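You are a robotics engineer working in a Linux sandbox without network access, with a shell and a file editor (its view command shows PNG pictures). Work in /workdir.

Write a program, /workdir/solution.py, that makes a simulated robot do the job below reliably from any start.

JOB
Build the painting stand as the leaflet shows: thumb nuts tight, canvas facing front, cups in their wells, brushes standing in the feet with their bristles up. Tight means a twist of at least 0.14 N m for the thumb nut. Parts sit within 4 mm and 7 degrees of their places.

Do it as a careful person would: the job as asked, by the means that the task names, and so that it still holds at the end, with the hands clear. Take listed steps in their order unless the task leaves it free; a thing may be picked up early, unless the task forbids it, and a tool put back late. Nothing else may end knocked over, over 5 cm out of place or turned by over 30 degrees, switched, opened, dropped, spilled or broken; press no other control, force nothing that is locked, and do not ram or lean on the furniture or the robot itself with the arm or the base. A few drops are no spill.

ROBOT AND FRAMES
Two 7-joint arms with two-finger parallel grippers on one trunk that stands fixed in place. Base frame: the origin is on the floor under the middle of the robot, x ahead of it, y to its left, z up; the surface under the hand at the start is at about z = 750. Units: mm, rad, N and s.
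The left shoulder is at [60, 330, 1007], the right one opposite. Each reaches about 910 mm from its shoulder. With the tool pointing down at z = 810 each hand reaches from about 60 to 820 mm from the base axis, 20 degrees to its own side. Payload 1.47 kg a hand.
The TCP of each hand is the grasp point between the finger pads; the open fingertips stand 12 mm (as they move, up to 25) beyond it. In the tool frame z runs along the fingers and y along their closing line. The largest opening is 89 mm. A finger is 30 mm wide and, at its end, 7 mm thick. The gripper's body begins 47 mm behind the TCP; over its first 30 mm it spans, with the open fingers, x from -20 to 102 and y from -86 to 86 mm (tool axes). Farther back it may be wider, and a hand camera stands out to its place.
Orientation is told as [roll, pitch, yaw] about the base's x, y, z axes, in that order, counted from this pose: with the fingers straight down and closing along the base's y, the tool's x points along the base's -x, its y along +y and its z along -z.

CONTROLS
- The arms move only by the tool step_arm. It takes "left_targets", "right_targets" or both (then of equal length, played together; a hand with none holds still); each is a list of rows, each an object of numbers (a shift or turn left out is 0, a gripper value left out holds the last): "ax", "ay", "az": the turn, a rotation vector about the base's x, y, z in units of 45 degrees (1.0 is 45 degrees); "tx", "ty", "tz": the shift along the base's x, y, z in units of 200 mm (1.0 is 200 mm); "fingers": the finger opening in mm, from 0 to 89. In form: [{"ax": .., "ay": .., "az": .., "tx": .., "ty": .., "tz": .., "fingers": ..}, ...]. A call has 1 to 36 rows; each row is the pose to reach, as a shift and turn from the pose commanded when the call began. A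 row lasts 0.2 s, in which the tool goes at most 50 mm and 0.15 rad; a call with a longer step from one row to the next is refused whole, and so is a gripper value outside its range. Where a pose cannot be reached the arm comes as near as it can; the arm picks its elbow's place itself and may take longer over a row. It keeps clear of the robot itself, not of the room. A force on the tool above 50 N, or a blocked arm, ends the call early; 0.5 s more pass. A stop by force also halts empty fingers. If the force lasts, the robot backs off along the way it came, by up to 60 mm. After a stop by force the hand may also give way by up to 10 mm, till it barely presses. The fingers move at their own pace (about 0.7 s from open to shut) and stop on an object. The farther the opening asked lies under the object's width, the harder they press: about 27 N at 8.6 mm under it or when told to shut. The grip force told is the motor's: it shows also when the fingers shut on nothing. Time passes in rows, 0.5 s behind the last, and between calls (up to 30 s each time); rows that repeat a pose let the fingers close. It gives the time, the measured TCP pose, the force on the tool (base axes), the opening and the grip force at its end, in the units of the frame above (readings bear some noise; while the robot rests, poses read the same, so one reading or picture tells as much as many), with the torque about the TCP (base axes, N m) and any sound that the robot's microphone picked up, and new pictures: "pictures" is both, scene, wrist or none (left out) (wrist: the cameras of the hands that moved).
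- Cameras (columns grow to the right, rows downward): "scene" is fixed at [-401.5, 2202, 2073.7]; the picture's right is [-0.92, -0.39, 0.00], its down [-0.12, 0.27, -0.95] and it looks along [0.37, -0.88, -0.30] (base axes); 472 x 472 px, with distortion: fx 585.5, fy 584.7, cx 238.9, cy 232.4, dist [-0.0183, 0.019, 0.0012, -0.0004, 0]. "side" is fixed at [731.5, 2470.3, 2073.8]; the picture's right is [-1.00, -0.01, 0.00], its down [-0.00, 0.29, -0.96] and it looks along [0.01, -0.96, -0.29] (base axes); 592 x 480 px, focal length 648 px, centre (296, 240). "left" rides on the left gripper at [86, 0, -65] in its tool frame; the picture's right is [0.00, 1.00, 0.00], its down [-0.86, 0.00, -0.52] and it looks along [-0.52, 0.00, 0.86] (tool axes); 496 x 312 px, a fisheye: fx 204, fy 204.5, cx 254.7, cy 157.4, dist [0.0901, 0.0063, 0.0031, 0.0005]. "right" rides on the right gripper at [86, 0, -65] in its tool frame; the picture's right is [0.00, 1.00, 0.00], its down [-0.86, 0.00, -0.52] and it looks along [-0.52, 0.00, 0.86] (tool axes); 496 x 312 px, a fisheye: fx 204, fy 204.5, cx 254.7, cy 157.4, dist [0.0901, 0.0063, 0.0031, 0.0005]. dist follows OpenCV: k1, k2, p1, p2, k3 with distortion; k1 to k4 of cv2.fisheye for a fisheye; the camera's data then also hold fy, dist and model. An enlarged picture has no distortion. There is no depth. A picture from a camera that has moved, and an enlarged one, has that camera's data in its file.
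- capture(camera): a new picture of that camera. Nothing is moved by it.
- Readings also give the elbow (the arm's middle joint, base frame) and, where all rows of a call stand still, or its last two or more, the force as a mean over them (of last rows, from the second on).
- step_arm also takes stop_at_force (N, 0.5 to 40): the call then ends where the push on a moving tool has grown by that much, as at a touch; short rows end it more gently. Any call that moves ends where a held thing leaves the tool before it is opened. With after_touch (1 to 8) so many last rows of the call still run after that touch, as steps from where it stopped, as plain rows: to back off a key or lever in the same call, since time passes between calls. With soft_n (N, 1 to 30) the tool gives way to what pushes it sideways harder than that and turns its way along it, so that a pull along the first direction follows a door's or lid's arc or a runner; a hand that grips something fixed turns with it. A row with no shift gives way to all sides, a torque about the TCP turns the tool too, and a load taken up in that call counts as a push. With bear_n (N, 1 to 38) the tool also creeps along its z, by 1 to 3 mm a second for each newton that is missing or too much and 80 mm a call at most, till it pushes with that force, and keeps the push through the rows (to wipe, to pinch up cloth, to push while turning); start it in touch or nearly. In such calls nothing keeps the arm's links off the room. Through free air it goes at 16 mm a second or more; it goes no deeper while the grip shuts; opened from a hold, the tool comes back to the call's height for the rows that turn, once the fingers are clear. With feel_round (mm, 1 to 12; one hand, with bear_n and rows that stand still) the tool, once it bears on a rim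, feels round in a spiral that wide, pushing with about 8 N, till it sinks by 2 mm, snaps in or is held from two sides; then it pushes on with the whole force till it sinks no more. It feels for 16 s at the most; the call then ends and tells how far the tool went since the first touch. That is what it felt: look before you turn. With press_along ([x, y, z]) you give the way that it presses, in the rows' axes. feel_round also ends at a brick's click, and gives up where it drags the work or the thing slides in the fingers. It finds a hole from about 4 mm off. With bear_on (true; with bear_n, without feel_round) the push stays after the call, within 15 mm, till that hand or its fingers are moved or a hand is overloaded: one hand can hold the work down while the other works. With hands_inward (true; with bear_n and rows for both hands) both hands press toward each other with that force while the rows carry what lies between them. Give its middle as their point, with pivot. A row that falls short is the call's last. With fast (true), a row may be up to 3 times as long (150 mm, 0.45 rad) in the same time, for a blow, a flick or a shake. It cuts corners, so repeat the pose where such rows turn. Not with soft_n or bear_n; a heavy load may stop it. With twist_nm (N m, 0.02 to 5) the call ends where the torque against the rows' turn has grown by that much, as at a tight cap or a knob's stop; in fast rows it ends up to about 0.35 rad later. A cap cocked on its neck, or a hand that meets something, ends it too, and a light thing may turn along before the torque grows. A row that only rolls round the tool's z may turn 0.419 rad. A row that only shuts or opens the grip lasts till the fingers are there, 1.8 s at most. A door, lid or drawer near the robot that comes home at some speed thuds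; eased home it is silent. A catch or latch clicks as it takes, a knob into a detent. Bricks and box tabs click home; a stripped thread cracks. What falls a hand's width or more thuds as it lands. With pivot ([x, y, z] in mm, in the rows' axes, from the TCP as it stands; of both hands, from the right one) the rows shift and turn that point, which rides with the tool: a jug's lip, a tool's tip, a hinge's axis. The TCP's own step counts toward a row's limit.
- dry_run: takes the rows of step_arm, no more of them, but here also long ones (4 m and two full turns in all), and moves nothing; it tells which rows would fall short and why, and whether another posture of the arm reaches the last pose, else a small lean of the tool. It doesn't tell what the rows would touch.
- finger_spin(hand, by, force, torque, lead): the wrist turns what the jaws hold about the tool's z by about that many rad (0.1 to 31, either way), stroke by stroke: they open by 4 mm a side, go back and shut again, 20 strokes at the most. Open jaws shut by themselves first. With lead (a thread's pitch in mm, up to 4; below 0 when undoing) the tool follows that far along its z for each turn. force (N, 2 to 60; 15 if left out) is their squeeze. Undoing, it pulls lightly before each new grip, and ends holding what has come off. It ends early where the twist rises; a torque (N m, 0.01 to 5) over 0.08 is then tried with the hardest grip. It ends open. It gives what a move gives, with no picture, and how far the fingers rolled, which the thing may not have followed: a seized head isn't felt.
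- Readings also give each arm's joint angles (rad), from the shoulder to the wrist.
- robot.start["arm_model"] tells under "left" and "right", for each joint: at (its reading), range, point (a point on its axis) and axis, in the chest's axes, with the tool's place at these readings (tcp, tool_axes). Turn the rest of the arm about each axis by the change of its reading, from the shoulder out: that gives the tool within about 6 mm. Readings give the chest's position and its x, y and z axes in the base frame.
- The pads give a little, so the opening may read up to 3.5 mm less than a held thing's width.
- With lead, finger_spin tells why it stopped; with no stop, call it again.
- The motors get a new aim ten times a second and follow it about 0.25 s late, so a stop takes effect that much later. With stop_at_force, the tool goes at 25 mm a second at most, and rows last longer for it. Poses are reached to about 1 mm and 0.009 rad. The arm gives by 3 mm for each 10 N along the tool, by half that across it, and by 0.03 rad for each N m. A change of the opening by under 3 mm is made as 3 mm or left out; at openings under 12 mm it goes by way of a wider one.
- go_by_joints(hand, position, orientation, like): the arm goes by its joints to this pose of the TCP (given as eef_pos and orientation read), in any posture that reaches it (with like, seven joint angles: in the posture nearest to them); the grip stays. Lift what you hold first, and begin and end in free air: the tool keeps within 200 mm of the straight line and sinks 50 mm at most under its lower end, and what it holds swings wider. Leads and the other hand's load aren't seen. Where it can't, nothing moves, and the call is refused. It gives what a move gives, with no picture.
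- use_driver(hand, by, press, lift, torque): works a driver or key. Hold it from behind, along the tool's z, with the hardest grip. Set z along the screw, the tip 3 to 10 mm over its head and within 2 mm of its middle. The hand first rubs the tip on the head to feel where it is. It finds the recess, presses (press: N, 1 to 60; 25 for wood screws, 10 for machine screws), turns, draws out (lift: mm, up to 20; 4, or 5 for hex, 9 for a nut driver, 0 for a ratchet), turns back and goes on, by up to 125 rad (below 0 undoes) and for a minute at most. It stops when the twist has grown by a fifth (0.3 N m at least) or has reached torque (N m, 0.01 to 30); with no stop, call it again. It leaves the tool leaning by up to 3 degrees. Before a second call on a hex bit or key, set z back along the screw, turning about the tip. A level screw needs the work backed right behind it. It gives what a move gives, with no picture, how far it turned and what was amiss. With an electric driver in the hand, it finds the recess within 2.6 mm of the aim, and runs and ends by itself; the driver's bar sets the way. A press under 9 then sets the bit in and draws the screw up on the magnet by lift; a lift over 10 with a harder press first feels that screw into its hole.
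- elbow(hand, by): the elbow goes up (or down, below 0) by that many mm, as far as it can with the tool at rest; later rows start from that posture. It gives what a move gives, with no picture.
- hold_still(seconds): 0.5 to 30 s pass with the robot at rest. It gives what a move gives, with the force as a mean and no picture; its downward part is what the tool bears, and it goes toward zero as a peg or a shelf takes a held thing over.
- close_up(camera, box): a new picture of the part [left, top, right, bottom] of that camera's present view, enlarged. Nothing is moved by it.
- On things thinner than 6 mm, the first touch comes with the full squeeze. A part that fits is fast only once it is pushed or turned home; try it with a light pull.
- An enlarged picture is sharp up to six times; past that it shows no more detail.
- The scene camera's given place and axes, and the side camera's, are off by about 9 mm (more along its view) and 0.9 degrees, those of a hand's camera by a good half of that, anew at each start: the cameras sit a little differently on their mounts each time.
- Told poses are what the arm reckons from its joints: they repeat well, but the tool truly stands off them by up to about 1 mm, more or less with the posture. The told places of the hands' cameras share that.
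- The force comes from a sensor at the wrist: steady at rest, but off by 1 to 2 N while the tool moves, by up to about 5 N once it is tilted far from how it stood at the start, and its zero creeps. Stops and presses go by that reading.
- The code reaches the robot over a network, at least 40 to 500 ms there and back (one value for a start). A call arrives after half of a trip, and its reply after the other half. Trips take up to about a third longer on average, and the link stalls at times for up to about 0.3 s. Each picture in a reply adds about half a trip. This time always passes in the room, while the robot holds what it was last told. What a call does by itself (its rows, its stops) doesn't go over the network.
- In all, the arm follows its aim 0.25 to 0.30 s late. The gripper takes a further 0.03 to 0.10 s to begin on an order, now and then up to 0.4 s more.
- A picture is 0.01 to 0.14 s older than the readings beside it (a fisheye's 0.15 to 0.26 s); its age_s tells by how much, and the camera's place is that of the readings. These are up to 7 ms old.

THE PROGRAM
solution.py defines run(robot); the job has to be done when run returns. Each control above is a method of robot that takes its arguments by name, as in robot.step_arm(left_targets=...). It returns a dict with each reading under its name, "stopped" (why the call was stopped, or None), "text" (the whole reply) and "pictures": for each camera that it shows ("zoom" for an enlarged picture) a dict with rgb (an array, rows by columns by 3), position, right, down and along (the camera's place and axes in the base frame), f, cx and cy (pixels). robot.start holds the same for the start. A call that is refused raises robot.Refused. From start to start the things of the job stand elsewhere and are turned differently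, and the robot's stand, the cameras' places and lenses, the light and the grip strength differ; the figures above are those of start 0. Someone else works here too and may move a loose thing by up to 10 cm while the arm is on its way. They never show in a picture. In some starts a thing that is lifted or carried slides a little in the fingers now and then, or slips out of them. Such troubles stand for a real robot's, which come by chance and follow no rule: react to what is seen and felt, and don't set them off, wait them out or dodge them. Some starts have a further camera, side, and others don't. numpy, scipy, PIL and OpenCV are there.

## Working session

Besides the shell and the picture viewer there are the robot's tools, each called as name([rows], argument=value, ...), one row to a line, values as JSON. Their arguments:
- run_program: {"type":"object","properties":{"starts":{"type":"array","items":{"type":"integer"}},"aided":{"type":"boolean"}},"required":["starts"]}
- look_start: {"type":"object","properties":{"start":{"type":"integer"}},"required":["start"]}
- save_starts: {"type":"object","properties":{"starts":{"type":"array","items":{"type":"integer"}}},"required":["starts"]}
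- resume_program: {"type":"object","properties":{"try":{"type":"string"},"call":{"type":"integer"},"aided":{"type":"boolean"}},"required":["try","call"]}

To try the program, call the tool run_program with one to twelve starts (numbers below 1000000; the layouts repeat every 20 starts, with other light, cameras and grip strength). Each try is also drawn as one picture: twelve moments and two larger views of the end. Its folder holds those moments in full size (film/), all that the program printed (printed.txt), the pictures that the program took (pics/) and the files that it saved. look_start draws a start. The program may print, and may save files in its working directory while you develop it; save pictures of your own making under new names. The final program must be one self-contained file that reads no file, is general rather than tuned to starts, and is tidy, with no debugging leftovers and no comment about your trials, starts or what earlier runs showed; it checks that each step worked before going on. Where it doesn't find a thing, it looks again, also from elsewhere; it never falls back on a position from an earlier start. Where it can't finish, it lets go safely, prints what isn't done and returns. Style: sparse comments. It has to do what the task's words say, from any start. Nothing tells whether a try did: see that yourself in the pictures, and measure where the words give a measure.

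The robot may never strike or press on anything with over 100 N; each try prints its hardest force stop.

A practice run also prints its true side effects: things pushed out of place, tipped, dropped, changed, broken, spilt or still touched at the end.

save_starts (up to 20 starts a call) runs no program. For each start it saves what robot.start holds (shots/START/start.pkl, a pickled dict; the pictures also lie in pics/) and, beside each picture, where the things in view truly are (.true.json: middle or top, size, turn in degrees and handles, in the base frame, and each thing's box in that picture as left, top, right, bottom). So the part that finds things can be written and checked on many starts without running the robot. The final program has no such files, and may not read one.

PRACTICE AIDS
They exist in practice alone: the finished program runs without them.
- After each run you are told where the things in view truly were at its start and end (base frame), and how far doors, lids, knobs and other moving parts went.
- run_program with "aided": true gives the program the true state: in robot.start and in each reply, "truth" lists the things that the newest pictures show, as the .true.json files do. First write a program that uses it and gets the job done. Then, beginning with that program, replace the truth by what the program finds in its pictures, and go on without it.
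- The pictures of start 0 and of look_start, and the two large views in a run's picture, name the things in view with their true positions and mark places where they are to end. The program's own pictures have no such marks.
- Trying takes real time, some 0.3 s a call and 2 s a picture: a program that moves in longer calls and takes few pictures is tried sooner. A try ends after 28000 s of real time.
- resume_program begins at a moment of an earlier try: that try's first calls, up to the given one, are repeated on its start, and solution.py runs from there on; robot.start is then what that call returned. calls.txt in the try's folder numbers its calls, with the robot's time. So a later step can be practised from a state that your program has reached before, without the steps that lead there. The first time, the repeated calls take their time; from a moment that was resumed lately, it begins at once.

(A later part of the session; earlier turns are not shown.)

```bash
cd /workdir && cat src/20_paint.py src/30_fit.py src/35_find.py
```

```text
# Colours as log(R/G), log(G/B) under white light, and their spreads.
PAINTS = {'beech': (0.30, 0.43, 0.09, 0.16), 'cherry': (0.57, 0.52, 0.14, 0.2), 'walnut': (0.38, 0.24, 0.14, 0.15),
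          'brass': (0.25, 1.0, 0.14, 0.4), 'red': (1.1, 0.0, 0.5, 0.3), 'steel': (0.0, 0.02, 0.15, 0.22),
          'linen': (0.03, 0.03, 0.13, 0.18)}


def chroma(rgb, tint):
    log = np.log(rgb + 4.0)
    return log[..., 0] - log[..., 1] - tint[0], log[..., 1] - log[..., 2] - tint[1]


def sky_blue(rgb, tint):
    return np.clip((-0.07 - chroma(rgb, tint)[1]) / 0.12, 0, 1)


def likeness(rgb, paint, tint, spread=1.0):
    u, v = chroma(rgb, tint)
    u0, v0, du, dv = np.multiply(PAINTS[paint], (1, 1, spread, spread))
    if paint == 'linen':
        v = np.maximum(v, v0)
    burnt = np.clip((rgb[..., 0] - 235) / 15, 0, 1)
    u, v = np.maximum(u, burnt * u0), np.where(burnt > 0, np.maximum(v, np.minimum(v0, 0.5 * burnt * v0 + 2 * v)), v)
    return 1 / (1 + (((u - u0) / du) ** 2 + ((v - v0) / dv) ** 2) ** 2 / 4)


# ---------------------------------------------------------------- pictures and fitting

class Eye:
    """A hand camera: how it sits on its mount and how it tints."""

    def __init__(self):
        self.mount = np.eye(4)
        self.tint = np.zeros(2)


class Station:
    """One resting pose of a camera; sway is how far it stands off the told place."""

    def __init__(self, eye, told, blind):
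        self.eye, self.told, self.blind = eye, told, blind
        self.sway, self.firm = np.zeros(6), False

    @property
    def T(self):
        return nudged(self.told @ self.eye.mount, self.sway)


def camera_pose(picture):
    u, _, v = np.linalg.svd(np.c_[picture['right'], picture['down'], picture['along']])
    return pose(picture['position'], u @ v)


class View:
    def __init__(self, picture, station):
        self.station = station
        self.rgb = picture['rgb']
        self.f = np.array([picture['f'], picture.get('fy', picture['f'])])
        self.centre = np.array([picture['cx'], picture['cy']]) - 0.5
        self.bend = picture['dist'] if picture.get('model') == 'fisheye' else None

    def pixels(self, local):
        if self.bend is None:
            return self.centre + self.f * local[:, :2] / np.maximum(local[:, 2:], 1e-3)
        r = norm(local[:, :2]) + 1e-9
        t = np.arctan2(r, local[:, 2])
        t = t * np.polyval(np.r_[self.bend[::-1], 1], t * t)
        return self.centre + self.f * local[:, :2] * (t / r)[:, None]

    def project(self, points):
        return self.pixels(apply(inv(self.station.T), np.atleast_2d(points)))

    def inside(self, uv, margin=3):
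        h, w = self.rgb.shape[:2]
        ok = (uv[:, 0] > margin) & (uv[:, 0] < w - 1 - margin) & (uv[:, 1] > margin) & (uv[:, 1] < h - 1 - margin)
        return ok if self.bend is None else ok & (norm(uv - self.centre) < 238)

    def sample(self, uv):
        uv = uv.astype(np.float32)
        return cv2.remap(self.rgb.astype(np.float32), uv[..., 0], uv[..., 1], cv2.INTER_LINEAR,
                         borderMode=cv2.BORDER_REPLICATE)


class Body:
    """A shape at a pose, tied to places in the room or on other bodies: sigma holds mm along and rad about
    the given axes. The colour of a shaded one counts less."""

    def __init__(self, shape, T, sigma, axes=None, shaded=False):
        self.shape, self.T, self.ties, self.shaded = shape, T.copy(), [(None, T.copy())], shaded
        frame = np.kron(np.eye(2), np.eye(3) if axes is None else axes)
        self.info = frame @ np.diag(1 / np.square(np.array(sigma, float))) @ frame.T
        self.score = self.worth = self.count = self.lead = 0.0
        self.flat, self.traces = False, []

    def credit(self, share):
        self.score += share
        self.worth += share * self.count


class Trace:
    """The edges of one body in one view, and the steps in the picture that lie near them."""

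    def __init__(self, body, view, blind, reach):
        self.body, self.view = body, view
        eye = view.station.T[:3, 3]
        P, tangent, out, weight, kind = body.shape.seen_from(apply(inv(body.T), eye), view.f[0])
        world, R = apply(body.T, P), body.T[:3, :3]
        uv = view.project(world)
        along = (view.project(world + 0.1 * tangent @ R.T) - uv) * 10
        scale = view.f[0] / norm(world - eye)
        keep = view.inside(uv, 4) & (norm(along) > 0.2 * scale)
        keep[keep] = ~blind.hides(world[keep] + 0.3 * out[keep] @ R.T, eye)
        self.P, self.weight, self.kind = P[keep], weight[keep], kind[keep]
        if not keep.any():
            return
        self.uv, along, self.scale = uv[keep], unit(along[keep]), scale[keep]
        self.normal = along[:, ::-1] * (1, -1)
        outward = view.project(world[keep] + 0.1 * out[keep] @ R.T) - self.uv
        self.normal[(outward * self.normal).sum(1) < 0] *= -1
        self.find_steps(along, int(np.clip(reach * np.median(self.scale), 3, 45)) + 4)

    def find_steps(self, along, reach):
        s = np.arange(-reach, reach + 1.0)
        line = self.uv[:, None] + s[None, :, None] * self.normal[:, None]
        wide = np.clip(0.3 * np.median(self.scale), 0.7, 2.0)
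        strip = self.view.sample(np.concatenate([line + k * wide * along[:, None] for k in (-1, 0, 1)]))
        strip = cv2.GaussianBlur(strip.reshape(3, *line.shape[:2], 3).mean(0), (5, 1), 0.8)
        step = np.zeros_like(strip)
        step[:, 1:-1] = strip[:, 2:] - strip[:, :-2]
        grey = step.mean(2, keepdims=True)
        power = np.sqrt(grey[..., 0] ** 2 + 2 * ((step - grey) ** 2).sum(2)) / (strip.mean(2) + 50)
        paint, tint = self.body.shape.paint, self.view.station.eye.tint
        inner = np.roll(likeness(strip, paint, tint, 1 + self.body.shaded), 3, 1)
        outer = np.roll(likeness(strip, paint, tint), -3, 1)
        kind = self.kind[:, None]
        suits = np.where(kind == 0, (0.1 + 0.9 * inner) * (1 - 0.6 * outer),
                         np.where(kind == 1, 0.1 + 0.5 * np.minimum(inner, outer),
                                  np.where(kind == 2, 0.1 + 0.9 * inner, 0.7)))
        a, b, c = np.roll(power, 1, 1), power, np.roll(power, -1, 1)
        merit = np.where((b > a) & (b >= c), b * b / (b * b + 0.06 ** 2) * suits, 0)
        merit[:, :3] = merit[:, -3:] = 0
        best = np.argsort(-merit, 1)[:, :4]
        self.merit = np.take_along_axis(merit, best, 1)
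        self.offset = np.take_along_axis(s + 0.5 * (a - c) / np.minimum(a - 2 * b + c, -1e-9), best, 1)
        self.offset[self.merit == 0] = 1e3

    def misses(self):
        """How far each step lies from the edge as it now projects, and that edge's gradient."""
        C = self.view.station.T
        world = apply(self.body.T, self.P)
        local = apply(inv(C), world)
        at = (self.view.pixels(local) * self.normal).sum(1)
        slope = np.stack([(self.view.pixels(local + 0.01 * e) * self.normal).sum(1) - at for e in (X, Y, Z)], 1)
        miss = self.offset - (at - (self.uv * self.normal).sum(1))[:, None]
        return miss, 100 * slope @ C[:3, :3].T, world


def springs(item, sway):
    """What keeps a body, a station or a camera in place: (body or None, stiffness, stretch, lever on that body)."""
    if isinstance(item, Station):
        yield None, np.diag((1e4 if item.firm else 1) / np.square(np.repeat(sway, 3))), item.sway, None
    elif isinstance(item, Eye):
        yield None, np.diag(1 / np.square(np.repeat((6, 0.012), 3))), twist_between(np.eye(4), item.mount), None
    else:
        for host, place in item.ties:
            frame = host.T if host else np.eye(4)
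            yield host, item.info, twist_between(frame @ place, item.T), frame[:3, :3] @ place[:3, 3]


def fit(bodies, views, blind=Boxes(), reach=4.0, sway=None, mounts=False):
    """Moves the bodies (and, if asked, the cameras) till their edges lie on those in the views."""
    stations = list({id(v.station): v.station for v in views}.values())
    free = list(bodies) + (stations if sway else []) + (list({s.eye: 0 for s in stations}) if mounts else [])
    slot = {id(item): slice(6 * i, 6 * i + 6) for i, item in enumerate(free)}
    stages = [reach]
    while stages[-1] > 0.6:
        stages.append(stages[-1] / 2.5)
    for stage in stages + [0.0]:
        traces = []
        for body in bodies:
            others = Boxes.join([blind] + [b.shape.opaque.at(b.T) for b in bodies if b is not body])
            traces += [Trace(body, v, others + v.station.blind, stage) for v in views]
        traces = [t for t in traces if len(t.P)]
        for share in (0.6, 0.4, 0.25):
            H, g = np.zeros((6 * len(free),) * 2), np.zeros(6 * len(free))
            for item in free:
                for host, info, off, lever in springs(item, sway):
                    J = np.zeros((6, len(g)))
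                    J[:, slot[id(item)]] = np.eye(6)
                    if host:
                        J[:, slot[id(host)]] = np.kron([[0, 1], [0, 0]], np.cross(np.eye(3), lever)) - np.eye(6)
                    H += J.T @ info @ J
                    g -= J.T @ info @ off
            for t in traces:
                miss, slope, world = t.misses()
                sigma = np.maximum(share * stage * t.scale, 0.9)[:, None]
                odds = t.merit * np.exp(-0.5 * np.minimum((miss / sigma) ** 2, 60))
                total = odds.sum(1) + 1e-12
                wanted = (odds * miss).sum(1) / total
                weight = t.weight * total / (total + 0.12) / (1 + (sigma[:, 0] / 1.5) ** 2)
                C = t.view.station.T
                # The last column stands for blur and rounding, which make a thing look a little fat or thin.
                J = np.c_[np.zeros((len(world), len(g))), t.kind != 1]
                J[:, slot[id(t.body)]] = np.c_[slope, cross(world - t.body.T[:3, 3], slope)]
                moved = -np.c_[slope, cross(world - C[:3, 3], slope)]
                if sway:
                    J[:, slot[id(t.view.station)]] = moved
                if mounts:
                    J[:, slot[id(t.view.station.eye)]] = moved @ np.kron(np.eye(2), t.view.station.told[:3, :3])
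                N, pull = J.T @ (J * weight[:, None]), J.T @ (weight * wanted)
                fat = N[:-1, -1] / (N[-1, -1] + 1)
                H += N[:-1, :-1] - np.outer(fat, N[-1, :-1])
                g += pull[:-1] - fat * pull[-1]
            change = np.linalg.solve(H, g)
            for item in free:
                k = slot[id(item)]
                if isinstance(item, Body):
                    item.T = nudged(item.T, change[k])
                elif isinstance(item, Station):
                    item.sway = item.sway + change[k]
                else:
                    item.mount = nudged(item.mount, change[k])
    for body in bodies:
        rate(body, [t for t in traces if t.body is body])
    return traces


def rate(body, traces):
    """score: the share of its edges that the pictures bear out; worth: by how much those outweigh the rest."""
    body.score = body.worth = body.count = 0.0
    if traces:
        met = np.concatenate([np.minimum(2.5 * (t.merit * (np.abs(t.misses()[0]) < np.maximum(1.3, 0.25 * t.scale)[:, None]))
                                         .max(1), 1) for t in traces])
        kind, weight = np.concatenate([t.kind for t in traces]), np.concatenate([t.weight for t in traces])
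        weight = weight * np.where(kind == 1, 0.25, 1)
        body.count = weight.sum()
        body.score = (met * weight).sum() / (body.count + 3)
        body.worth = ((met - 0.55) * weight).sum()


# ---------------------------------------------------------------- finding parts in pictures

CELL = 2.0
SURE, LIKELY = 0.8, 0.55
FLAT = (6, 6, 0.1, 1e-4, 1e-4, 0.1)


def up_to(axis):
    """A turn that brings this axis of a part to the top."""
    return spin(np.pi * X) if axis[2] < -0.9 else spin(unit(cross(axis, Z)) * angle(axis, Z))


class Chart:
    """The views of one station laid flat on a level plane: colours, and how the edges run."""

    def __init__(self, views, level, low, high):
        self.station, self.level, self.low = views[0].station, level, np.asarray(low, float)
        x, y = np.meshgrid(*[np.arange(a, b, CELL) for a, b in zip(low, high)], indexing='ij')
        self.points = points = np.c_[x.ravel(), y.ravel(), np.full(x.size, level)]
        layers, depth = np.zeros(x.shape + (5,), np.float32), np.zeros(x.shape)
        for view in views:
            uv = view.project(points)
            blur = 0.4 * CELL * view.f[0] / (self.station.T[2, 3] - level)
            rgb = cv2.remap(cv2.GaussianBlur(view.rgb.astype(np.float32), (0, 0), blur),
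                            uv.reshape(*x.shape, 2).astype(np.float32), None, cv2.INTER_LINEAR)
            log = np.log(rgb + 30)
            log = 2 * log - log.mean(2, keepdims=True)
            gx, gy = cv2.Sobel(log, -1, 0, 1) / 4, cv2.Sobel(log, -1, 1, 0) / 4
            xx, yy, xy = (gx * gx).mean(2), (gy * gy).mean(2), (gx * gy).mean(2)
            inside = cv2.distanceTransform(view.inside(uv).reshape(x.shape).astype(np.uint8), cv2.DIST_C, 3)
            better = inside > np.maximum(depth, 1)
            layers[better] = np.dstack([rgb, np.dstack([xx - yy, 2 * xy]) / (xx + yy + 0.15 ** 2)[..., None]])[better]
            depth[better] = inside[better]
        self.rgb, self.edges, self.shown = layers[..., :3], cv2.GaussianBlur(layers[..., 3:], (0, 0), 0.7), depth > 3

    def colour(self, paint):
        if paint == 'linen':
            return sky_blue(self.rgb, self.station.eye.tint)
        like = likeness(self.rgb, paint, self.station.eye.tint)
        if paint == 'steel':
            grey = self.rgb.mean(2) + 5
            like = like * np.clip(np.log(cv2.medianBlur(grey.clip(0, 255).astype(np.uint8), 25) / grey + 1e-3) / 0.2, 0, 1)
        return like

    def suggest(self, kind, rest, ground, most=5):
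        """Rough poses at which the part, lying with that axis up, would match, each with its merit."""
        R = up_to(rest)
        corners = apply(R, kind.solid.corners())
        top, length = corners[:, 2].max(), norm(corners[:, :2]).max()
        P, tangent, out, weight, sort = kind.seen_from(3000 * rest + 1e-3, 6000)
        P, tangent = (apply(R, v) @ (1, 1j, 0) for v in (P, tangent))
        normal = 1j * tangent * np.sign((apply(R, out) @ (1, -1j, 0) * 1j * tangent).real)
        weight = weight * np.where(sort == 0, 1, 0.4)
        weight, painted = weight / weight.sum(), (sort == 0) / max((sort == 0).sum(), 1)
        eye = self.station.T[:3, 3]
        z = 0.7 * kind.perch - corners[:, 2].min()
        scale = (eye[2] - self.level) / (eye[2] - self.level + 14 - z - top)
        half = int(scale * (length + 6) / CELL) + 1
        layers = np.dstack([self.edges, self.colour(kind.paint)]).astype(np.float32)
        layers = cv2.copyMakeBorder(layers, half, half, half, half, cv2.BORDER_CONSTANT)
        upright = kind.round and abs(rest[2]) > 0.9
        yaws = np.linspace(0, np.pi, 1 if upright else int(np.pi * length / 6) + 3, endpoint=False)
        best, best_yaw = np.full(self.rgb.shape[:2], -9.0), np.zeros(self.rgb.shape[:2])
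        for yaw in yaws:
            spun = np.exp(1j * yaw)
            cells = [(scale * (P + d * normal) * spun / CELL).round() for d in (0, -3, 4)]
            rows, columns = (int(max(np.abs(f(c)).max() for c in cells)) for f in (np.real, np.imag))
            pattern = np.zeros((2 * rows + 1, 2 * columns + 1, 3), np.float32)
            double = (normal * spun) ** 2 * weight
            for cell, layer, amount in ((0, 0, double.real), (0, 1, double.imag), (1, 2, 0.4 * painted),
                                        (2, 2, (1.5 if kind.paint == 'linen' else -0.2) * painted)):
                np.add.at(pattern[..., layer], (cells[cell].real.astype(int) + rows, cells[cell].imag.astype(int) + columns), amount)
            merit = cv2.matchTemplate(layers[half - rows:len(layers) - half + rows, half - columns:layers.shape[1] - half + columns],
                                      pattern, cv2.TM_CCORR)
            best_yaw[merit > best] = yaw
            best = np.maximum(best, merit)
        peaks = np.argwhere(best >= cv2.dilate(best, np.ones((13, 13))))
        found = []
        for i, j in peaks[np.argsort(-best[tuple(peaks.T)])[:most]]:
            xy = eye[:2] + (self.low + CELL * np.array([i, j]) - eye[:2]) / scale
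            found.append((best[i, j], pose(np.r_[xy, ground(xy) + z], turn(best_yaw[i, j] * Z)) @ R))
        return found


@functools.cache
def lookalikes(kind):
    """The turns that leave a part's rough outline as it is but not the part itself."""
    size, found = kind.high - kind.low, []
    for R in sorted(Rotation.create_group('O').as_matrix().round(), key=lambda R: -np.trace(R)):
        T = pose(kind.heart) @ pose(R=R) @ pose(-kind.heart)
        if (np.abs(np.log(np.abs(R) @ size / size)) < 0.4).all() and not any(
                np.allclose(T, F @ S, atol=1e-6) for F in found for S in kind.turns):
            found.append(T)
    return found


def showing(views, kind, T):
    corners = apply(T, np.r_[kind.solid.corners(), [np.zeros(3)]])
    return [view for view in views if view.inside(view.project(corners), -20).any()]


def painting(T, views, blind):
    """How much of the canvas's front is blue, and how much brighter its upper half, the sky, is; None if unseen."""
    grid = np.array([(-8, y, z) for y in range(-66, 67, 12) for z in range(-42, 43, 12)])
    points, colours, heights = apply(T, grid), [np.zeros((0, 3))], []
    for view in views:
        eye, uv = view.station.T[:3, 3], view.project(points)
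        seen = view.inside(uv) & ~(blind + view.station.blind).hides(points, eye)
        if seen.any() and unit(eye - T[:3, 3]) @ T[:3, 0] < -0.15:
            colours.append(view.sample(uv[seen][None])[0])
            heights += list(grid[seen, 2])
    rgb, upper = np.concatenate(colours), np.array(heights) > 0
    if min(upper.sum(), (~upper).sum()) < 8:
        return None
    return sky_blue(rgb, views[0].station.eye.tint).mean(), np.log((rgb[upper].mean() + 5) / (rgb[~upper].mean() + 5))


def colours_at(points, views, blind):
    """The colours at some groups of points, from each view that shows a group's first point."""
    found = [np.zeros((0, points.shape[1], 3))]
    for view in views:
        uv = view.project(points.reshape(-1, 3)).reshape(len(points), -1, 2)
        seen = view.inside(uv[:, 0]) & ~(blind + view.station.blind).hides(points[:, 0], view.station.T[:3, 3])
        if seen.any():
            found.append(view.sample(uv[seen]))
    return np.concatenate(found)


def filling(kind, T, views, blind):
    """How well the colours inside the part's outline suit it."""
    like = np.concatenate([likeness(colours_at(apply(T, kind.core)[:, None], [view], blind), kind.paint, view.station.eye.tint)
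                           for view in views] + [np.zeros((0, 1))])
    return np.minimum(3 * like, 1).sum() / max(len(like), 1)


def shine(T, views, blind):
    """How much of a cup's rim stands out as a bright line."""
    ring = [[(r * np.cos(t), r * np.sin(t), 14.2) for r in (14.7, 14.2, 15.2, 12.5, 17)] for t in np.arange(0, 360, 10) * DEG]
    grey = colours_at(apply(T, ring), views, blind + KIT['cup'].opaque.at(T)).mean(2) + 10
    return np.clip(np.log(grey[:, :3].max(1) / grey[:, 3:].min(1)) / 0.2, 0, 1) @ (grey[:, :3].max(1) > 1.03 * grey[:, 3:].max(1)) / (len(grey) + 5)


def settled(kind, T, views, blind, reach, sway=None, sigma=(12, 12, 4, 0.1, 0.1, 0.1)):
    body, views = Body(kind, T, sigma), showing(views, kind, T)
    body.traces = fit([body], views, blind + kind.props_at(T), reach, sway) if views else []
    if kind.name == 'canvas':
        blue, sky = painting(body.T, views, blind) or (0.05, 0.02 * body.T[2, 2])
        body.score *= min(0.6 + 2 * blue, 1.15)
        body.worth += body.count * min(blue, 0.3) * (2 + np.sign(sky))
    elif kind.name == 'cup':
        body.credit(0.5 * (shine(body.T, views, blind) - 0.6))
    else:
        body.credit(min(filling(kind, body.T, views, blind) - 0.8, 0))
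    return body


def askew(kind, T):
    """Twists to the ways in which a part seen at T might lie instead: higher, lower, leaning on something, or toppled."""
    way, shifts = kind.way(T), [6 * Z, 12 * Z]
    if (kind.high - kind.low).max() > 60:
        shifts, leans = shifts + [13 * way], [22 * way, 45 * way, 13 * cross(Z, way)]
    else:
        leans = [lean * turn(a * DEG * Z) @ way for a in (0, 45, 90, 135) for lean in (26, 85)[:len(kind.rests)]]
    return [side * twist for twist in [np.r_[shift, 0, 0, 0] for shift in shifts]
            + [np.r_[0, 0, 0, lean * DEG] for lean in leans] for side in (1, -1)]


def best_pose(kind, T, views, blind, sway, thorough):
    """The pose near T that the views bear out best. Its lead tells by how much it beats the lookalikes."""
    best = settled(kind, T, views, blind, 9, sway)
    for twist in askew(kind, T) if thorough else ():
        if best.score < 0.9:
            best = max(best, settled(kind, nudged(T, twist), views, blind, 8, sway), key=lambda b: b.worth)
    rivals = [best]
    if best.score > 0.35:
        rivals += [settled(kind, best.T @ F, views, blind, 5, sway) for F in lookalikes(kind)[1:]]
    best.worth += 0.01 * best.count
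    rivals.sort(key=lambda b: -b.worth)
    rivals[0].lead = rivals[0].worth - rivals[1].worth if len(rivals) > 1 else np.inf
    return rivals[0]


def laid_flat(kind, T, level):
    """The nearest pose in which the part rests squarely at that level."""
    axis = np.argmax(np.abs(T[2, :3]))
    up = T[:3, axis] * np.sign(T[2, axis])
    flat = nudged(T, np.r_[0, 0, 0, unit(cross(up, Z)) * angle(up, Z)])
    return raised(flat, level - apply(flat, kind.solid.corners())[:, 2].min())


def grounded(body, views, blind, sway, ground):
    """The body lying flat on the board, the table or its props, if the views allow that."""
    kind = body.shape
    lowest = apply(body.T, kind.solid.corners())[:, 2].min()
    level = max(ground(point) for point in apply(body.T, 0.8 * kind.core))
    flats = [settled(kind, laid_flat(kind, body.T, level + perch), views, blind, 4, sway, FLAT)
             for perch in {0, kind.perch} if abs(level + perch - lowest) < 14]
    flat = max(flats, key=lambda b: b.worth, default=None)
    if flat is None or flat.score < body.score - 0.06:
        return body
    flat.flat, flat.lead = True, body.lead
    return flat


def overlap(kind, T, others):
    """Whether the part would take up room that one of the others has."""
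    return kind.solid.grown(-2).at(T).gap(Boxes.join(o.solid.at(at) for o, at in others), 1) < -1


def recognise(kinds, sights, rig, without=()):
    """Looks for parts of these kinds in the views of some stations; gives the bodies found."""
    views = sum(sights, [])
    level = rig.middle[2] + 10
    charts = []
    for sight in filter(None, sights):
        beam, station = Body(rig.beam.kind, rig.beam.T, (0.01, 0.01, 0.01, 1e-5, 1e-5, 1e-5)), sight[0].station
        fit([beam], showing(sight, beam.shape, beam.T), rig.blind(rig.beam), 6, (1.0, 0.004))
        dev.log('registered', station.sway * dev.K, beam.score, beam.count, level=1)
        if beam.score > 0.7:
            station.told = station.T @ inv(station.eye.mount)
        station.sway, below = np.zeros(6), station.T[:2, 3]
        charts.append(Chart(sight, level, below - (250, 230), below + (330, 230)))
    known = [(p.kind, p.T) for p in rig.parts if p not in without]
    wanted, found, tried, doubtful = list(kinds), [], {}, []

    def taken():
        return known + [(b.shape, b.T) for b in found]

    def examine(kind, T, thorough):
        blind = Boxes.join([rig.hiding] + [k.opaque.at(at) for k, at in taken()])
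        body = best_pose(kind, T, views, blind, (0.4, 0.0007), thorough)
        if body.score > 0.45:
            body = grounded(body, views, blind, (0.6, 0.0015), rig.ground)
        gap = kind.solid.at(body.T).gap(blind)
        body.credit(-0.02 * max(gap - kind.perch - 6, -3 - gap, 0))
        return body if gap > -7 and body.count > 50 else None

    def accept(bodies, least):
        for body in sorted(bodies, key=lambda b: 0.15 * (abs(b.T[2, :3] @ b.shape.rests[0]) < 0.5) - b.score):
            if body.score > least and body.shape in wanted and not overlap(body.shape, body.T, taken()):
                wanted.remove(body.shape)
                found.append(body)

    for thorough in (False, True):
        for kind in dict.fromkeys(wanted):
            hints = [hint for rest in (kind.rests[1:] if thorough else kind.rests[:1]) for chart in charts
                     for hint in chart.suggest(kind, rest, rig.ground)]
            tried[kind] = sorted(tried.get(kind, []) + hints, key=lambda hint: -hint[0])
            seen = []
            for merit, T in tried[kind]:
                if kind not in wanted or len(seen) > 3 + wanted.count(kind):
                    break
                if overlap(kind, T, taken()) or any(norm(T[:3, 3] - S[:3, 3]) < 12 and abs(T[2, :3] @ S[2, :3]) > 0.9 for S in seen):
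                    continue
                seen.append(T)
                if thorough and not kind.perch:
                    T = raised(T, rig.middle[2] - BOARD / 2 - rig.ground(T[:3, 3]))
                body = examine(kind, T, thorough)
                dev.log('   try', kind.name, thorough, float(merit), T[:3, 3].round(), *([body.T[:3, 3].round(), body.score, body.count, body.lead] if body else []), level=1)
                if body:
                    doubtful.append(body)
                    odd = kind.paint == 'steel' and abs(body.T[2, 2]) < 0.5 or kind.name == 'block' and not body.flat
                    accept([body], SURE + 0.1 * odd)
    accept(doubtful, LIKELY)
    return found
```

```bash
cd /workdir && cat src/36_hunt.py src/60_look.py
```

```text
# ---------------------------------------------------------------- parts that lie in any odd way

BLURS = (3.0, 1.5, 0.5)


@functools.cache
def hull_of(kind):
    """A part's rough edges: points, the normals of the two faces at each, and the length that each stands for."""
    a, b, c = kind.high - np.abs(kind.heart) * Z
    outline = ([(a * np.cos(t), a * np.sin(t)) for t in np.arange(0, 360, 45) * DEG] if kind.round
               else [(-a, -b), (a, -b), (a, b), (-a, b)])
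    table = np.array(Shape(kind.paint, max(a, b, c) / 6).prism(outline, 2, -c, c).rows)
    return table[:, :3] + kind.heart, table[:, 6:9], table[:, 9:12], table[:, 14] ** 2 / (table[:, 14] ** 2).sum()


class Clues:
    """The edges and colours in a chart that the known things don't account for."""

    def __init__(self, chart, kind, known, board):
        self.kind, self.eye, size = kind, chart.station.T[:3, 3], chart.shown.shape
        self.points = chart.points
        top, face = (known + chart.station.blind).first_hits(self.eye + 1.2 * (chart.points - self.eye), self.eye)
        self.top = top.reshape(size)
        seams = cv2.morphologyEx(face.reshape(size), cv2.MORPH_GRADIENT, np.ones((3, 3))) > 0
        bare = (cv2.dilate((seams | (self.top > board + 1)).astype(np.uint8), np.ones((5, 5))) == 0) & chart.shown
        paint = chart.colour(kind.paint)
        if kind.paint in ('steel', 'linen'):
            grey = np.log(chart.rgb.mean(2) + 5)
            usual = np.where(self.top > board - 4, *[np.median(grey[zone]) if zone.any() else 0 for zone in
                                                      (bare & (self.top > board - 4), bare & (self.top < board - 4))])
            paint = np.maximum(paint, np.clip((grey - usual - 0.15) / 0.2, 0, 1) * likeness(chart.rgb, kind.paint, chart.station.eye.tint))
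        edges = chart.edges * (~seams & chart.shown)[..., None]
        self.odds = (paint * bare * 3 + norm(edges)).ravel() ** 2
        self.layers = {}
        for blur in BLURS:
            wide = cv2.GaussianBlur(edges, (0, 0), blur) * np.hypot(1, 0.7 * blur) @ (1, 1j)
            self.layers[blur] = wide.ravel(), cv2.GaussianBlur((paint - 0.3) * bare, (0, 0), blur).ravel()
        (x, y), deep = (self.eye[:2] - chart.low) / CELL, (self.eye[2] - chart.level) / CELL
        self.lens = np.array([(deep, 0, -x), (0, deep, -y), (0, 0, -1)]) @ pose(-self.eye)[:3]

    def cell(self, spots):
        rows, columns = self.top.shape
        return np.clip(spots.real + 0.5, 0, rows - 1).astype(int) * columns + np.clip(spots.imag + 0.5, 0, columns - 1).astype(int)

    def merits(self, poses, blur):
        """How well the part's outline would suit the clues at each of the poses."""
        points, first, second, lengths = hull_of(self.kind)
        eyes = ((self.eye - poses[:, :3, 3])[:, None] @ poses[:, :3, :3])[:, 0]
        facing, other = (eyes @ n.T > (points * n).sum(1) for n in (first, second))
        k, j = np.nonzero(facing != other)
        lenses = (self.lens @ poses).astype(np.float32)
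        ends = [(lenses @ np.c_[p, np.ones(len(p))].T.astype(np.float32))[k, :, j].T
                for p in (points, points + unit(cross(first, second)))]
        spots, ahead = ((u + 1j * v) / np.maximum(w, 30) for u, v, w in ends)
        step = np.abs(ahead - spots) + 1e-6
        out = (ahead - spots) / step * np.where(facing[k, j], -1j, 1j)
        edges, paint = self.layers[blur]
        at = self.cell(spots)
        suits = ((edges[at] * np.conj(out * out)).real - 0.15 + 0.6 * paint[self.cell(spots - 1.2 * out)]
                 - 0.3 * np.maximum(paint[self.cell(spots + (2 + blur) * out)], 0))
        seen = self.eye[2] - ends[0][2] > self.top.ravel()[at] - 4
        return np.bincount(k, suits * seen * lengths[j] * np.minimum(step * CELL, 1), len(poses))


def strewn(clue, known, count, random):
    """Random poses at which the part would cover one of the clues and lie on the known things."""
    points, low = hull_of(clue.kind)[0], clue.points[0]
    heights = known.first_hits(clue.points - 60 * Z, low + 1e5 * Z)[0].reshape(clue.top.shape)
    faces = Rotation.create_group('O').as_matrix()
    area = 1 / (np.abs(faces[:, 2]) @ clue.kind.high)
    leans = random.normal(size=(count, 3)) * (1, 1, 0) * random.choice((0, 0.15, 0.4, 0.9), (count, 1))
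    R = ((Rotation.from_rotvec(random.uniform(-np.pi, np.pi, (count, 1)) * Z) * Rotation.from_rotvec(leans)).as_matrix()
         @ faces[random.choice(24, count, p=area / area.sum())])
    rays = clue.points[random.choice(len(clue.odds), count, p=clue.odds / clue.odds.sum())] - clue.eye
    hull = points[::2] @ R.transpose(0, 2, 1)
    pins = hull[np.arange(count), random.integers(hull.shape[1], size=count)]
    perched, place = random.random(count) < 0.75, rays + clue.eye - pins
    for _ in range(3):
        under = heights.ravel()[clue.cell((place[:, None] + hull - low) @ (1, 1j, 0) / CELL)]
        z = (np.where(perched[:, None], under, np.median(under, 1, keepdims=True)) - hull[..., 2]).max(1)
        place = clue.eye + rays * ((z + pins[:, 2] - clue.eye[2]) / rays[:, 2])[:, None] - pins
    return np.concatenate([np.concatenate([R, place[..., None]], 2), np.tile(np.eye(4)[3:], (count, 1, 1))], 1)


def fittest(kind, poses, merits, count, apart):
    """The best poses that lie apart from each other."""
    shapes = np.c_[poses[:, :3, 3], ((poses[:, :3, :3] * kind.high ** 2) @ poses[:, :3, :3].transpose(0, 2, 1)).reshape(-1, 9) / (2 * norm(kind.high))]
    left, kept = np.argsort(-merits)[:20 * count], []
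    while len(left) and len(kept) < count:
        kept.append(left[0])
        left = left[norm(shapes[left] - shapes[left[0]]) > apart]
    return poses[kept]


def hunt(kind, charts, known, board):
    """Rough poses, the best first, at which the part might lie, however it has fallen."""
    random, clues = np.random.default_rng(len(charts)), [Clues(chart, kind, known, board) for chart in charts]

    def merits(poses, blur):
        return np.concatenate([sum(clue.merits(some, blur) for clue in clues) for some in np.array_split(poses, len(poses) // 2000 + 1)])

    poses = np.concatenate([strewn(clue, known, 12000, random) for clue in clues])
    levers = np.maximum(np.sqrt(norm(kind.high) ** 2 - kind.high ** 2), 12)
    for blur, count in zip(BLURS, (150, 60, 24)):
        poses = fittest(kind, poses, merits(poses, blur), count, 5 * blur + 4)
        for _ in range(14):
            twists = random.normal(size=(len(poses), 24, 6)) * blur * random.lognormal(-0.2, 0.8, (len(poses), 24, 6))
            twists[:, 0] = 0
            tries = np.repeat(poses, 24, 0)
            tries[:, :3, :3] = tries[:, :3, :3] @ Rotation.from_rotvec(twists.reshape(-1, 6)[:, 3:] / levers).as_matrix()
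            tries[:, :3, 3] += twists.reshape(-1, 6)[:, :3]
            poses = tries[24 * np.arange(len(poses)) + merits(tries, blur).reshape(-1, 24).argmax(1)]
    poses = fittest(kind, poses, merits(poses, BLURS[-1]), 6, 10)
    dev.log('hunt', kind.name, *[f'{T[:3, 3].round()} {m:.2f}' for T, m in zip(poses, merits(poses, BLURS[-1]))], level=1)
    return poses


# ---------------------------------------------------------------- looking

class Rig:
    """The robot and what it knows of the room."""

    def __init__(self, robot):
        self.robot = robot
        self.arms = [Arm(self, name, robot.start) for name in HANDS]
        self.parts, self.beam, self.props, self.slides = [], None, Boxes(), 0
        self.fixed = self.hiding = self.level = self.middle = self.sheet = None

    def furnish(self, clutter=0.0):
        """Sets out the board, the jig and the leaflet around the beam, and unknown things up to that height.
        Till the leaflet is found, a wide berth behind the board is left for it."""
        self.middle = self.beam.place.copy()
        self.level = pose(self.middle, turn(turn_of(self.beam.T)[2] * Z))
        sheet, wide = (self.level @ pose((158, 50, -BOARD)), 285) if self.sheet is None else (self.sheet, 214)
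        easel = (Boxes.spans(((-2, 30), (-wide, wide), (0, 308))).at(SHEET_LEAN)
                 + Boxes.spans(((2, 210), (-wide, wide), (0, 6)), ((70, 210), (-wide, wide), (0, 110))))
        around = Boxes.spans(((-BOARD_X, BOARD_X), (-BOARD_Y, BOARD_Y), (-30, -TOUCH)), ((-31, 31), (-47, 47), (-5, 12)),
                             ((-25, 25), (-127, 127), (-5, 12)), ((-2000, 2000), (-2000, 2000), (-500, clutter - BOARD - TOUCH)))
        trunk = Boxes.spans(((-80, 60), (-70, 70), (700, 1560)), *[((-10, 130), (y - 70, y + 70), (700, 1000)) for y in (-330, 330)])
        self.fixed = around.at(self.level) + easel.at(sheet) + trunk
        self.hiding = Boxes.spans(*[span for s in (-1, 1) for span in (((s * 25, s * 30), (-45, 45), (-5, 11)),
                                                                       ((-24, 24), (s * 121, s * 126), (-5, 11)))],
                                  ((1 - BOARD_X, BOARD_X - 1), (1 - BOARD_Y, BOARD_Y - 1), (-30, -1.5)),
                                  ((-2000, 2000), (-2000, 2000), (-500, -1.5 - BOARD))).at(self.level)
        if self.sheet is not None:
            self.hiding += Boxes.spans(((3, 5), (-208, 208), (8, 298))).at(self.sheet @ SHEET_LEAN)

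    def ground(self, spot):
        """The height of the board or the table there."""
        x, y = apply(inv(self.beam.T), np.r_[spot[:2], self.middle[2]])[:2]
        return self.middle[2] - (0 if abs(x) < BOARD_X and abs(y) < BOARD_Y else BOARD)

    def blind(self, *parts):
        """What can hide these parts."""
        return Boxes.join([self.hiding] + [p.kind.opaque.at(p.T) for p in self.parts if p not in parts])


TABLE, TABLE_X, BOARD, BOARD_X, BOARD_Y = 750.0, 215.0, 12.0, 134.0, 440.0
CLUTTER, TOUCH, LEVEL = 112.0, 0.8, 1e-5
SHEET_LEAN = spin(28 * DEG * Y)
GRID = np.array([(0, 100.4 * k, z) for k in range(-2, 3) for z in range(16, 277, 8)]
                + [(0, y, 13 + 88 * k) for k in range(4) for y in range(-196, 200, 8)])


def open_up(arm):
    """Opens the empty hand as far as there is room, which clears its camera's view."""
    boxes = Room(arm).boxes
    for opening in () if arm.load else (OPEN, 60.0, 40.0):
        if opening > arm.width + 8 and hand_boxes(opening).at(arm.T).gap(boxes) > 5:
            arm.grip(opening)


def park(arm):
    spot = np.array([300, 400 * arm.side, arm.rig.middle[2] + 330])
    if norm(arm.T[:3, 3] - spot) < 30:
        return
    poses = np.array([pose(spot, turn(t * DEG * Z) @ TOOL_DOWN) for t in (0, 60, -60, 120, -120)])
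    q, cost = reachable(arm, poses, Room(arm), arm.q)
    travel(arm, q.reshape(-1, 7)[(cost + 2 * strides(q, arm.q)).argmin()])
    open_up(arm)


def visit(arm, postures):
    """Goes to the first of the postures that a way leads to; tells whether there was one."""
    for q in itertools.islice(postures, 3):
        try:
            travel(arm, q)
            return True
        except NoWay:
            pass
    return False


def camera_axes(azimuth, elevation, roll=0, dip=0):
    """Of a camera that looks from that side and height (degrees), rolled and dipped."""
    a, e = azimuth * DEG, elevation * DEG
    along = -np.array([np.cos(e) * np.cos(a), np.cos(e) * np.sin(a), np.sin(e)])
    right = unit(cross(Z, along))
    return np.c_[right, cross(along, right), along] @ turn(roll * DEG * Z) @ turn(dip * DEG * X), along


def look_from(arm, cameras):
    """Puts the camera at one of these poses, by choice an early one; tells whether it could."""
    room = Room(arm)
    q, cost = reachable(arm, np.array(cameras) @ inv(CAMERA), room, arm.q)
    q, cost = q.reshape(-1, 7), (cost + strides(q, arm.q) + np.arange(len(q))[:, None]).ravel()
    cost[room.gaps(q, arm.boxes) < 30] = np.inf
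    return visit(arm, (q[k] for k in np.argsort(cost) if np.isfinite(cost[k])))


def find_beam(rig):
    """Finds the base beam; gives the arm that saw it best."""
    for spot in (None, (330, 200), (450, 130), (250, 300)):
        found = []
        for arm in rig.arms:
            if spot:
                arm.move(raised(arm.aim, max(TABLE + 380 - arm.aim[2, 3], 0)))
                arm.move(pose((spot[0], spot[1] * arm.side, TABLE + 380), TOOL_DOWN))
            view = arm.whole_view()
            for _, T in Chart([view], TABLE + BOARD + 14, (250, -400), (850, 400)).suggest(KIT['beam'], Z, lambda _: TABLE + BOARD, 4):
                T = T @ spin(np.pi * Z) if T[0, 0] < 0 else T
                beam, *ledges = [settled(KIT[name], T @ F, [view], Boxes(), 9, None, (12, 12, 2, 0.01, 0.01, 0.1)) for name, F in
                                 (('beam', np.eye(4)), ('ledge', pose(7 * Z)), ('ledge', pose(7 * Z, turn(np.pi * Z))))]
                if beam.score > max(0.7, *(ledge.score for ledge in ledges)):
                    found.append((beam.worth, pose(np.r_[beam.T[:2, 3], TABLE + BOARD], turn(turn_of(beam.T)[2] * Z)), arm))
        dev.log('beam', [(round(float(w)), T[:3, 3].round().tolist(), a.name) for w, T, a in found])
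        if found:
            _, T, arm = max(found, key=lambda f: f[0])
            rig.beam = Part(KIT['beam'], T)
            rig.beam.built = True
            rig.parts.append(rig.beam)
            rig.furnish(CLUTTER)
            return arm
    raise Trouble('the base beam is not in sight')


def calibrate(arm):
    """Finds how the camera sits on its mount and how it tints, from views of the beam from many sides."""
    rig = arm.rig
    beam, views = rig.beam, []
    halves = [Boxes.spans(((-24, 24), y, (0, BEAM_TOP))).corners() for y in ((-120, 0), (0, 120))]
    park(arm.other)
    for azimuth, *others in ((180, 85, 0, -20), (180, 35, 0, 0), (110, 40, 0, 0), (90, 88, 0, -20), (180, 70, 180, 0)):
        axes, along = camera_axes(arm.side * azimuth, *others)
        if look_from(arm, [pose(apply(beam.T, BEAM_TOP * Z) - far * along, axes) for far in (210, 250, 290)]):
            views += arm.close_ups(*[apply(beam.T, half) for half in halves])
            body = Body(beam.kind, beam.T, (8, 8, 1, LEVEL, LEVEL, 0.02))
            fit([body], views, rig.blind(beam), 12 if len(views) < 7 else 5, mounts=True)
            beam.T = body.T
            dev.log('calibrate', arm.name, twist_between(np.eye(4), arm.eye.mount) * dev.K, beam.place, body.score)
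    top = apply(beam.T, [(x, y, BEAM_TOP) for x in (-17, -12, 12, 17) for y in range(-80, 81, 10)])
    rgb = np.concatenate([view.sample(uv[view.inside(uv)][None])[0] for view in views
                          for uv in [view.project(top)] if view.inside(uv).any()] + [np.zeros((0, 3))])
    if (rgb[:, 0] < 240).sum() > 20:
        arm.eye.tint = np.median(chroma(rgb[rgb[:, 0] < 240], PAINTS['beech']), 1)
    body = Body(beam.kind, raised(beam.T, TABLE + BOARD - beam.place[2]), (8, 8, 0.5, LEVEL, LEVEL, 0.02))
    traces = fit([body], views, rig.blind(beam), 1.5, (0.4, 0.001), True)
    dev.draw('calibrate', traces, views)
    dev.log('calibrated', arm.name, twist_between(np.eye(4), arm.eye.mount) * dev.K, body.T[:3, 3], turn_of(body.T) * 1e3, body.score, arm.eye.tint)
    if len(views) < 6 or body.score < 0.6:
        raise Trouble(f'the {arm.name} camera could not be lined up on the base beam')
    beam.T = beam.home = body.T
    rig.furnish(CLUTTER)


def place_of_sheet(views, near):
    """The pose of the leaflet's foot at which its printed grid meets the most dark lines, and the share that does."""
    lines = []
    for view in views:
        grey = cv2.GaussianBlur(view.rgb.min(2).astype(np.float32), (0, 0), 0.8)
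        paper = cv2.morphologyEx(grey, cv2.MORPH_CLOSE, np.ones((7, 7)))
        lines.append(np.clip(((paper - grey) / (paper + 30) - 0.03) / 0.06, 0, 1).astype(np.float32))
    for spans, slack in (((45, 130, 0.2), 7), ((9, 9, 0.03), 3)):
        steps = [np.arange(-span, span + 1e-6, slack * size) for span, size in zip(spans, (0.5, 0.5, 0.003))]
        poses = np.array([near @ pose((x, y, 0), turn(yaw * Z)) for x, y, yaw in itertools.product(*steps)])
        wide = [cv2.blur(cv2.dilate(line, np.ones((slack, slack))), (3, 3)) for line in lines]
        shares = []
        for some in np.array_split(poses @ SHEET_LEAN, len(poses) // 300 + 1):
            points = (GRID @ some[:, :3, :3].transpose(0, 2, 1) + some[:, None, :3, 3]).reshape(-1, 3)
            met = [cv2.remap(line, view.project(points).reshape(len(some), -1, 2).astype(np.float32), None, cv2.INTER_LINEAR)
                   for view, line in zip(views, wide)]
            shares += list(np.max(met, 0).mean(1))
        near = poses[np.argmax(shares)]
    return near, max(shares)


def find_leaflet(rig):
    """Finds where the leaflet stands behind the board."""
    near = rig.level @ pose((175, 50, -BOARD))
    grid = apply(near @ SHEET_LEAN, GRID)
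    spot, views = grid.mean(0), []
    eyes = spot + sphere_of_eyes((25, 40), (380,))
    for arm in nearest_first(rig, spot):
        park(arm.other)
        if visit(arm, vantages(arm, spot, eyes, 4 * unit(eyes - spot)[:, 0], Room(arm), grid[::9])):
            views += arm.close_ups(*[around(spot + y * Y, 140) for y in (-140, 0, 140)])
            dev.keep('leaflet', (rig, views))
            sheet, share = place_of_sheet(views, near)
            dev.log('leaflet', twist_between(near, sheet) * dev.K, share)
            if share > 0.45:
                rig.sheet = sheet
                return


def overlook(arm, spot):
    """Views of the table around the spot from straight above; none if the arm can't get there."""
    above = np.r_[spot[:2], arm.rig.middle[2]]
    cameras = [pose(above + shift, camera_axes(180 + yaw * arm.side, 89, 0, -18)[0])
               for shift in ((-20, 0, 430), (-60, 0, 400), (-120, 40 * arm.side, 380)) for yaw in (0, 25)]
    if not look_from(arm, cameras):
        return []
    arm.rest()
    return [arm.zoom(np.array([arm.lens['cx'] + column, row]), 60) for column in (-112, 0, 112) for row in (60, 172)]


def around(spot, radius):
    return spot + radius * np.r_[np.eye(3), -np.eye(3)]


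def nearest_first(rig, spot):
    return sorted(rig.arms, key=lambda arm: norm(arm.chain.point[0] - spot))


def search(rig, kinds, spots):
    """Looks from above at one spot after another till parts of all these kinds are found; gives the kinds still missing."""
    kinds, sights = list(kinds), []
    for group in spots:
        for spot in group:
            for arm in nearest_first(rig, spot):
                park(arm.other)
                sights.append(overlook(arm, spot))
                if sights[-1]:
                    break
        dev.keep('survey', (rig, sights))
        for body in recognise(kinds, sights, rig):
            part = Part(body.shape, body.T)
            part.found_at(body)
            rig.parts.append(part)
            kinds.remove(part.kind)
            dev.log('found', part.kind.name, part.place, body.T[2, :3], body.score, body.lead / body.count, part.flat, part.sure)
            if body.flat and apply(body.T, part.kind.solid.corners())[:, 2].min() > rig.middle[2] + part.kind.perch - 3:
                rig.props += part.kind.props_at(part.T)
        if not kinds:
            break
    return kinds


def whole_table(rig):
    return [[rig.middle + (x, y, 0) for x, y in group] for group in (
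        ((0, 130), (0, 390), (0, -130), (0, -390)), ((170, -220), (170, -430)), ((170, 430), (-110, 250), (-110, -250)))]


def close_looks(rig, part, count=2):
    """Close-ups of a part from sides that show its outline and its holes."""
    spot, views, ways = part.place.copy(), [], []
    eyes = spot + sphere_of_eyes((35, 55, 80), (150 + 0.6 * norm(part.kind.high),))
    rims = apply(part.T, part.kind.table[part.kind.table[:, 13] > 0, :3])
    cost = np.zeros(len(eyes))
    for spots, radius in ((spot[None], 999), (rims, 1.5)) if len(rims) else ((spot[None], 999),):
        seen = in_sight(part, spots, radius, eyes, rig.blind(part))
        cost -= np.log((seen + 1) / (seen.max() + 1))
    if part.kind.name == 'canvas':
        cost += 2 * unit(eyes - spot) @ part.T[:3, 0]
    for arm in nearest_first(rig, spot):
        if len(ways) < count:
            park(arm.other)
        while len(ways) < count:
            sameness = sum(4 * np.maximum(unit(eyes - spot) @ way - 0.6, 0) for way in ways)
            if not visit(arm, vantages(arm, spot, eyes, cost + sameness, Room(arm), part.boxes.corners())):
                break
            views += arm.close_ups(np.r_[part.boxes.corners(), around(spot, 35)])
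            ways.append(unit(apply(arm.T, CAMERA[:3, 3]) - spot))
    return views


def inspect(rig, part):
    """Takes a close look at how a loose part lies; tells whether it is there."""
    views, blind = close_looks(rig, part), rig.blind(part)
    body = best_pose(part.kind, part.T, views, blind, (0.8, 0.003), True)
    body = grounded(body, views, blind, (0.8, 0.003), rig.ground)
    dev.draw('inspect', body.traces, views)
    dev.log('inspect', part.kind.name, twist_between(part.T, body.T) * dev.K, body.score, body.lead / (body.count + 1), body.flat)
    if body.score > LIKELY:
        part.found_at(body)
        part.sure = part.inspected = True
    return body.score > LIKELY
```

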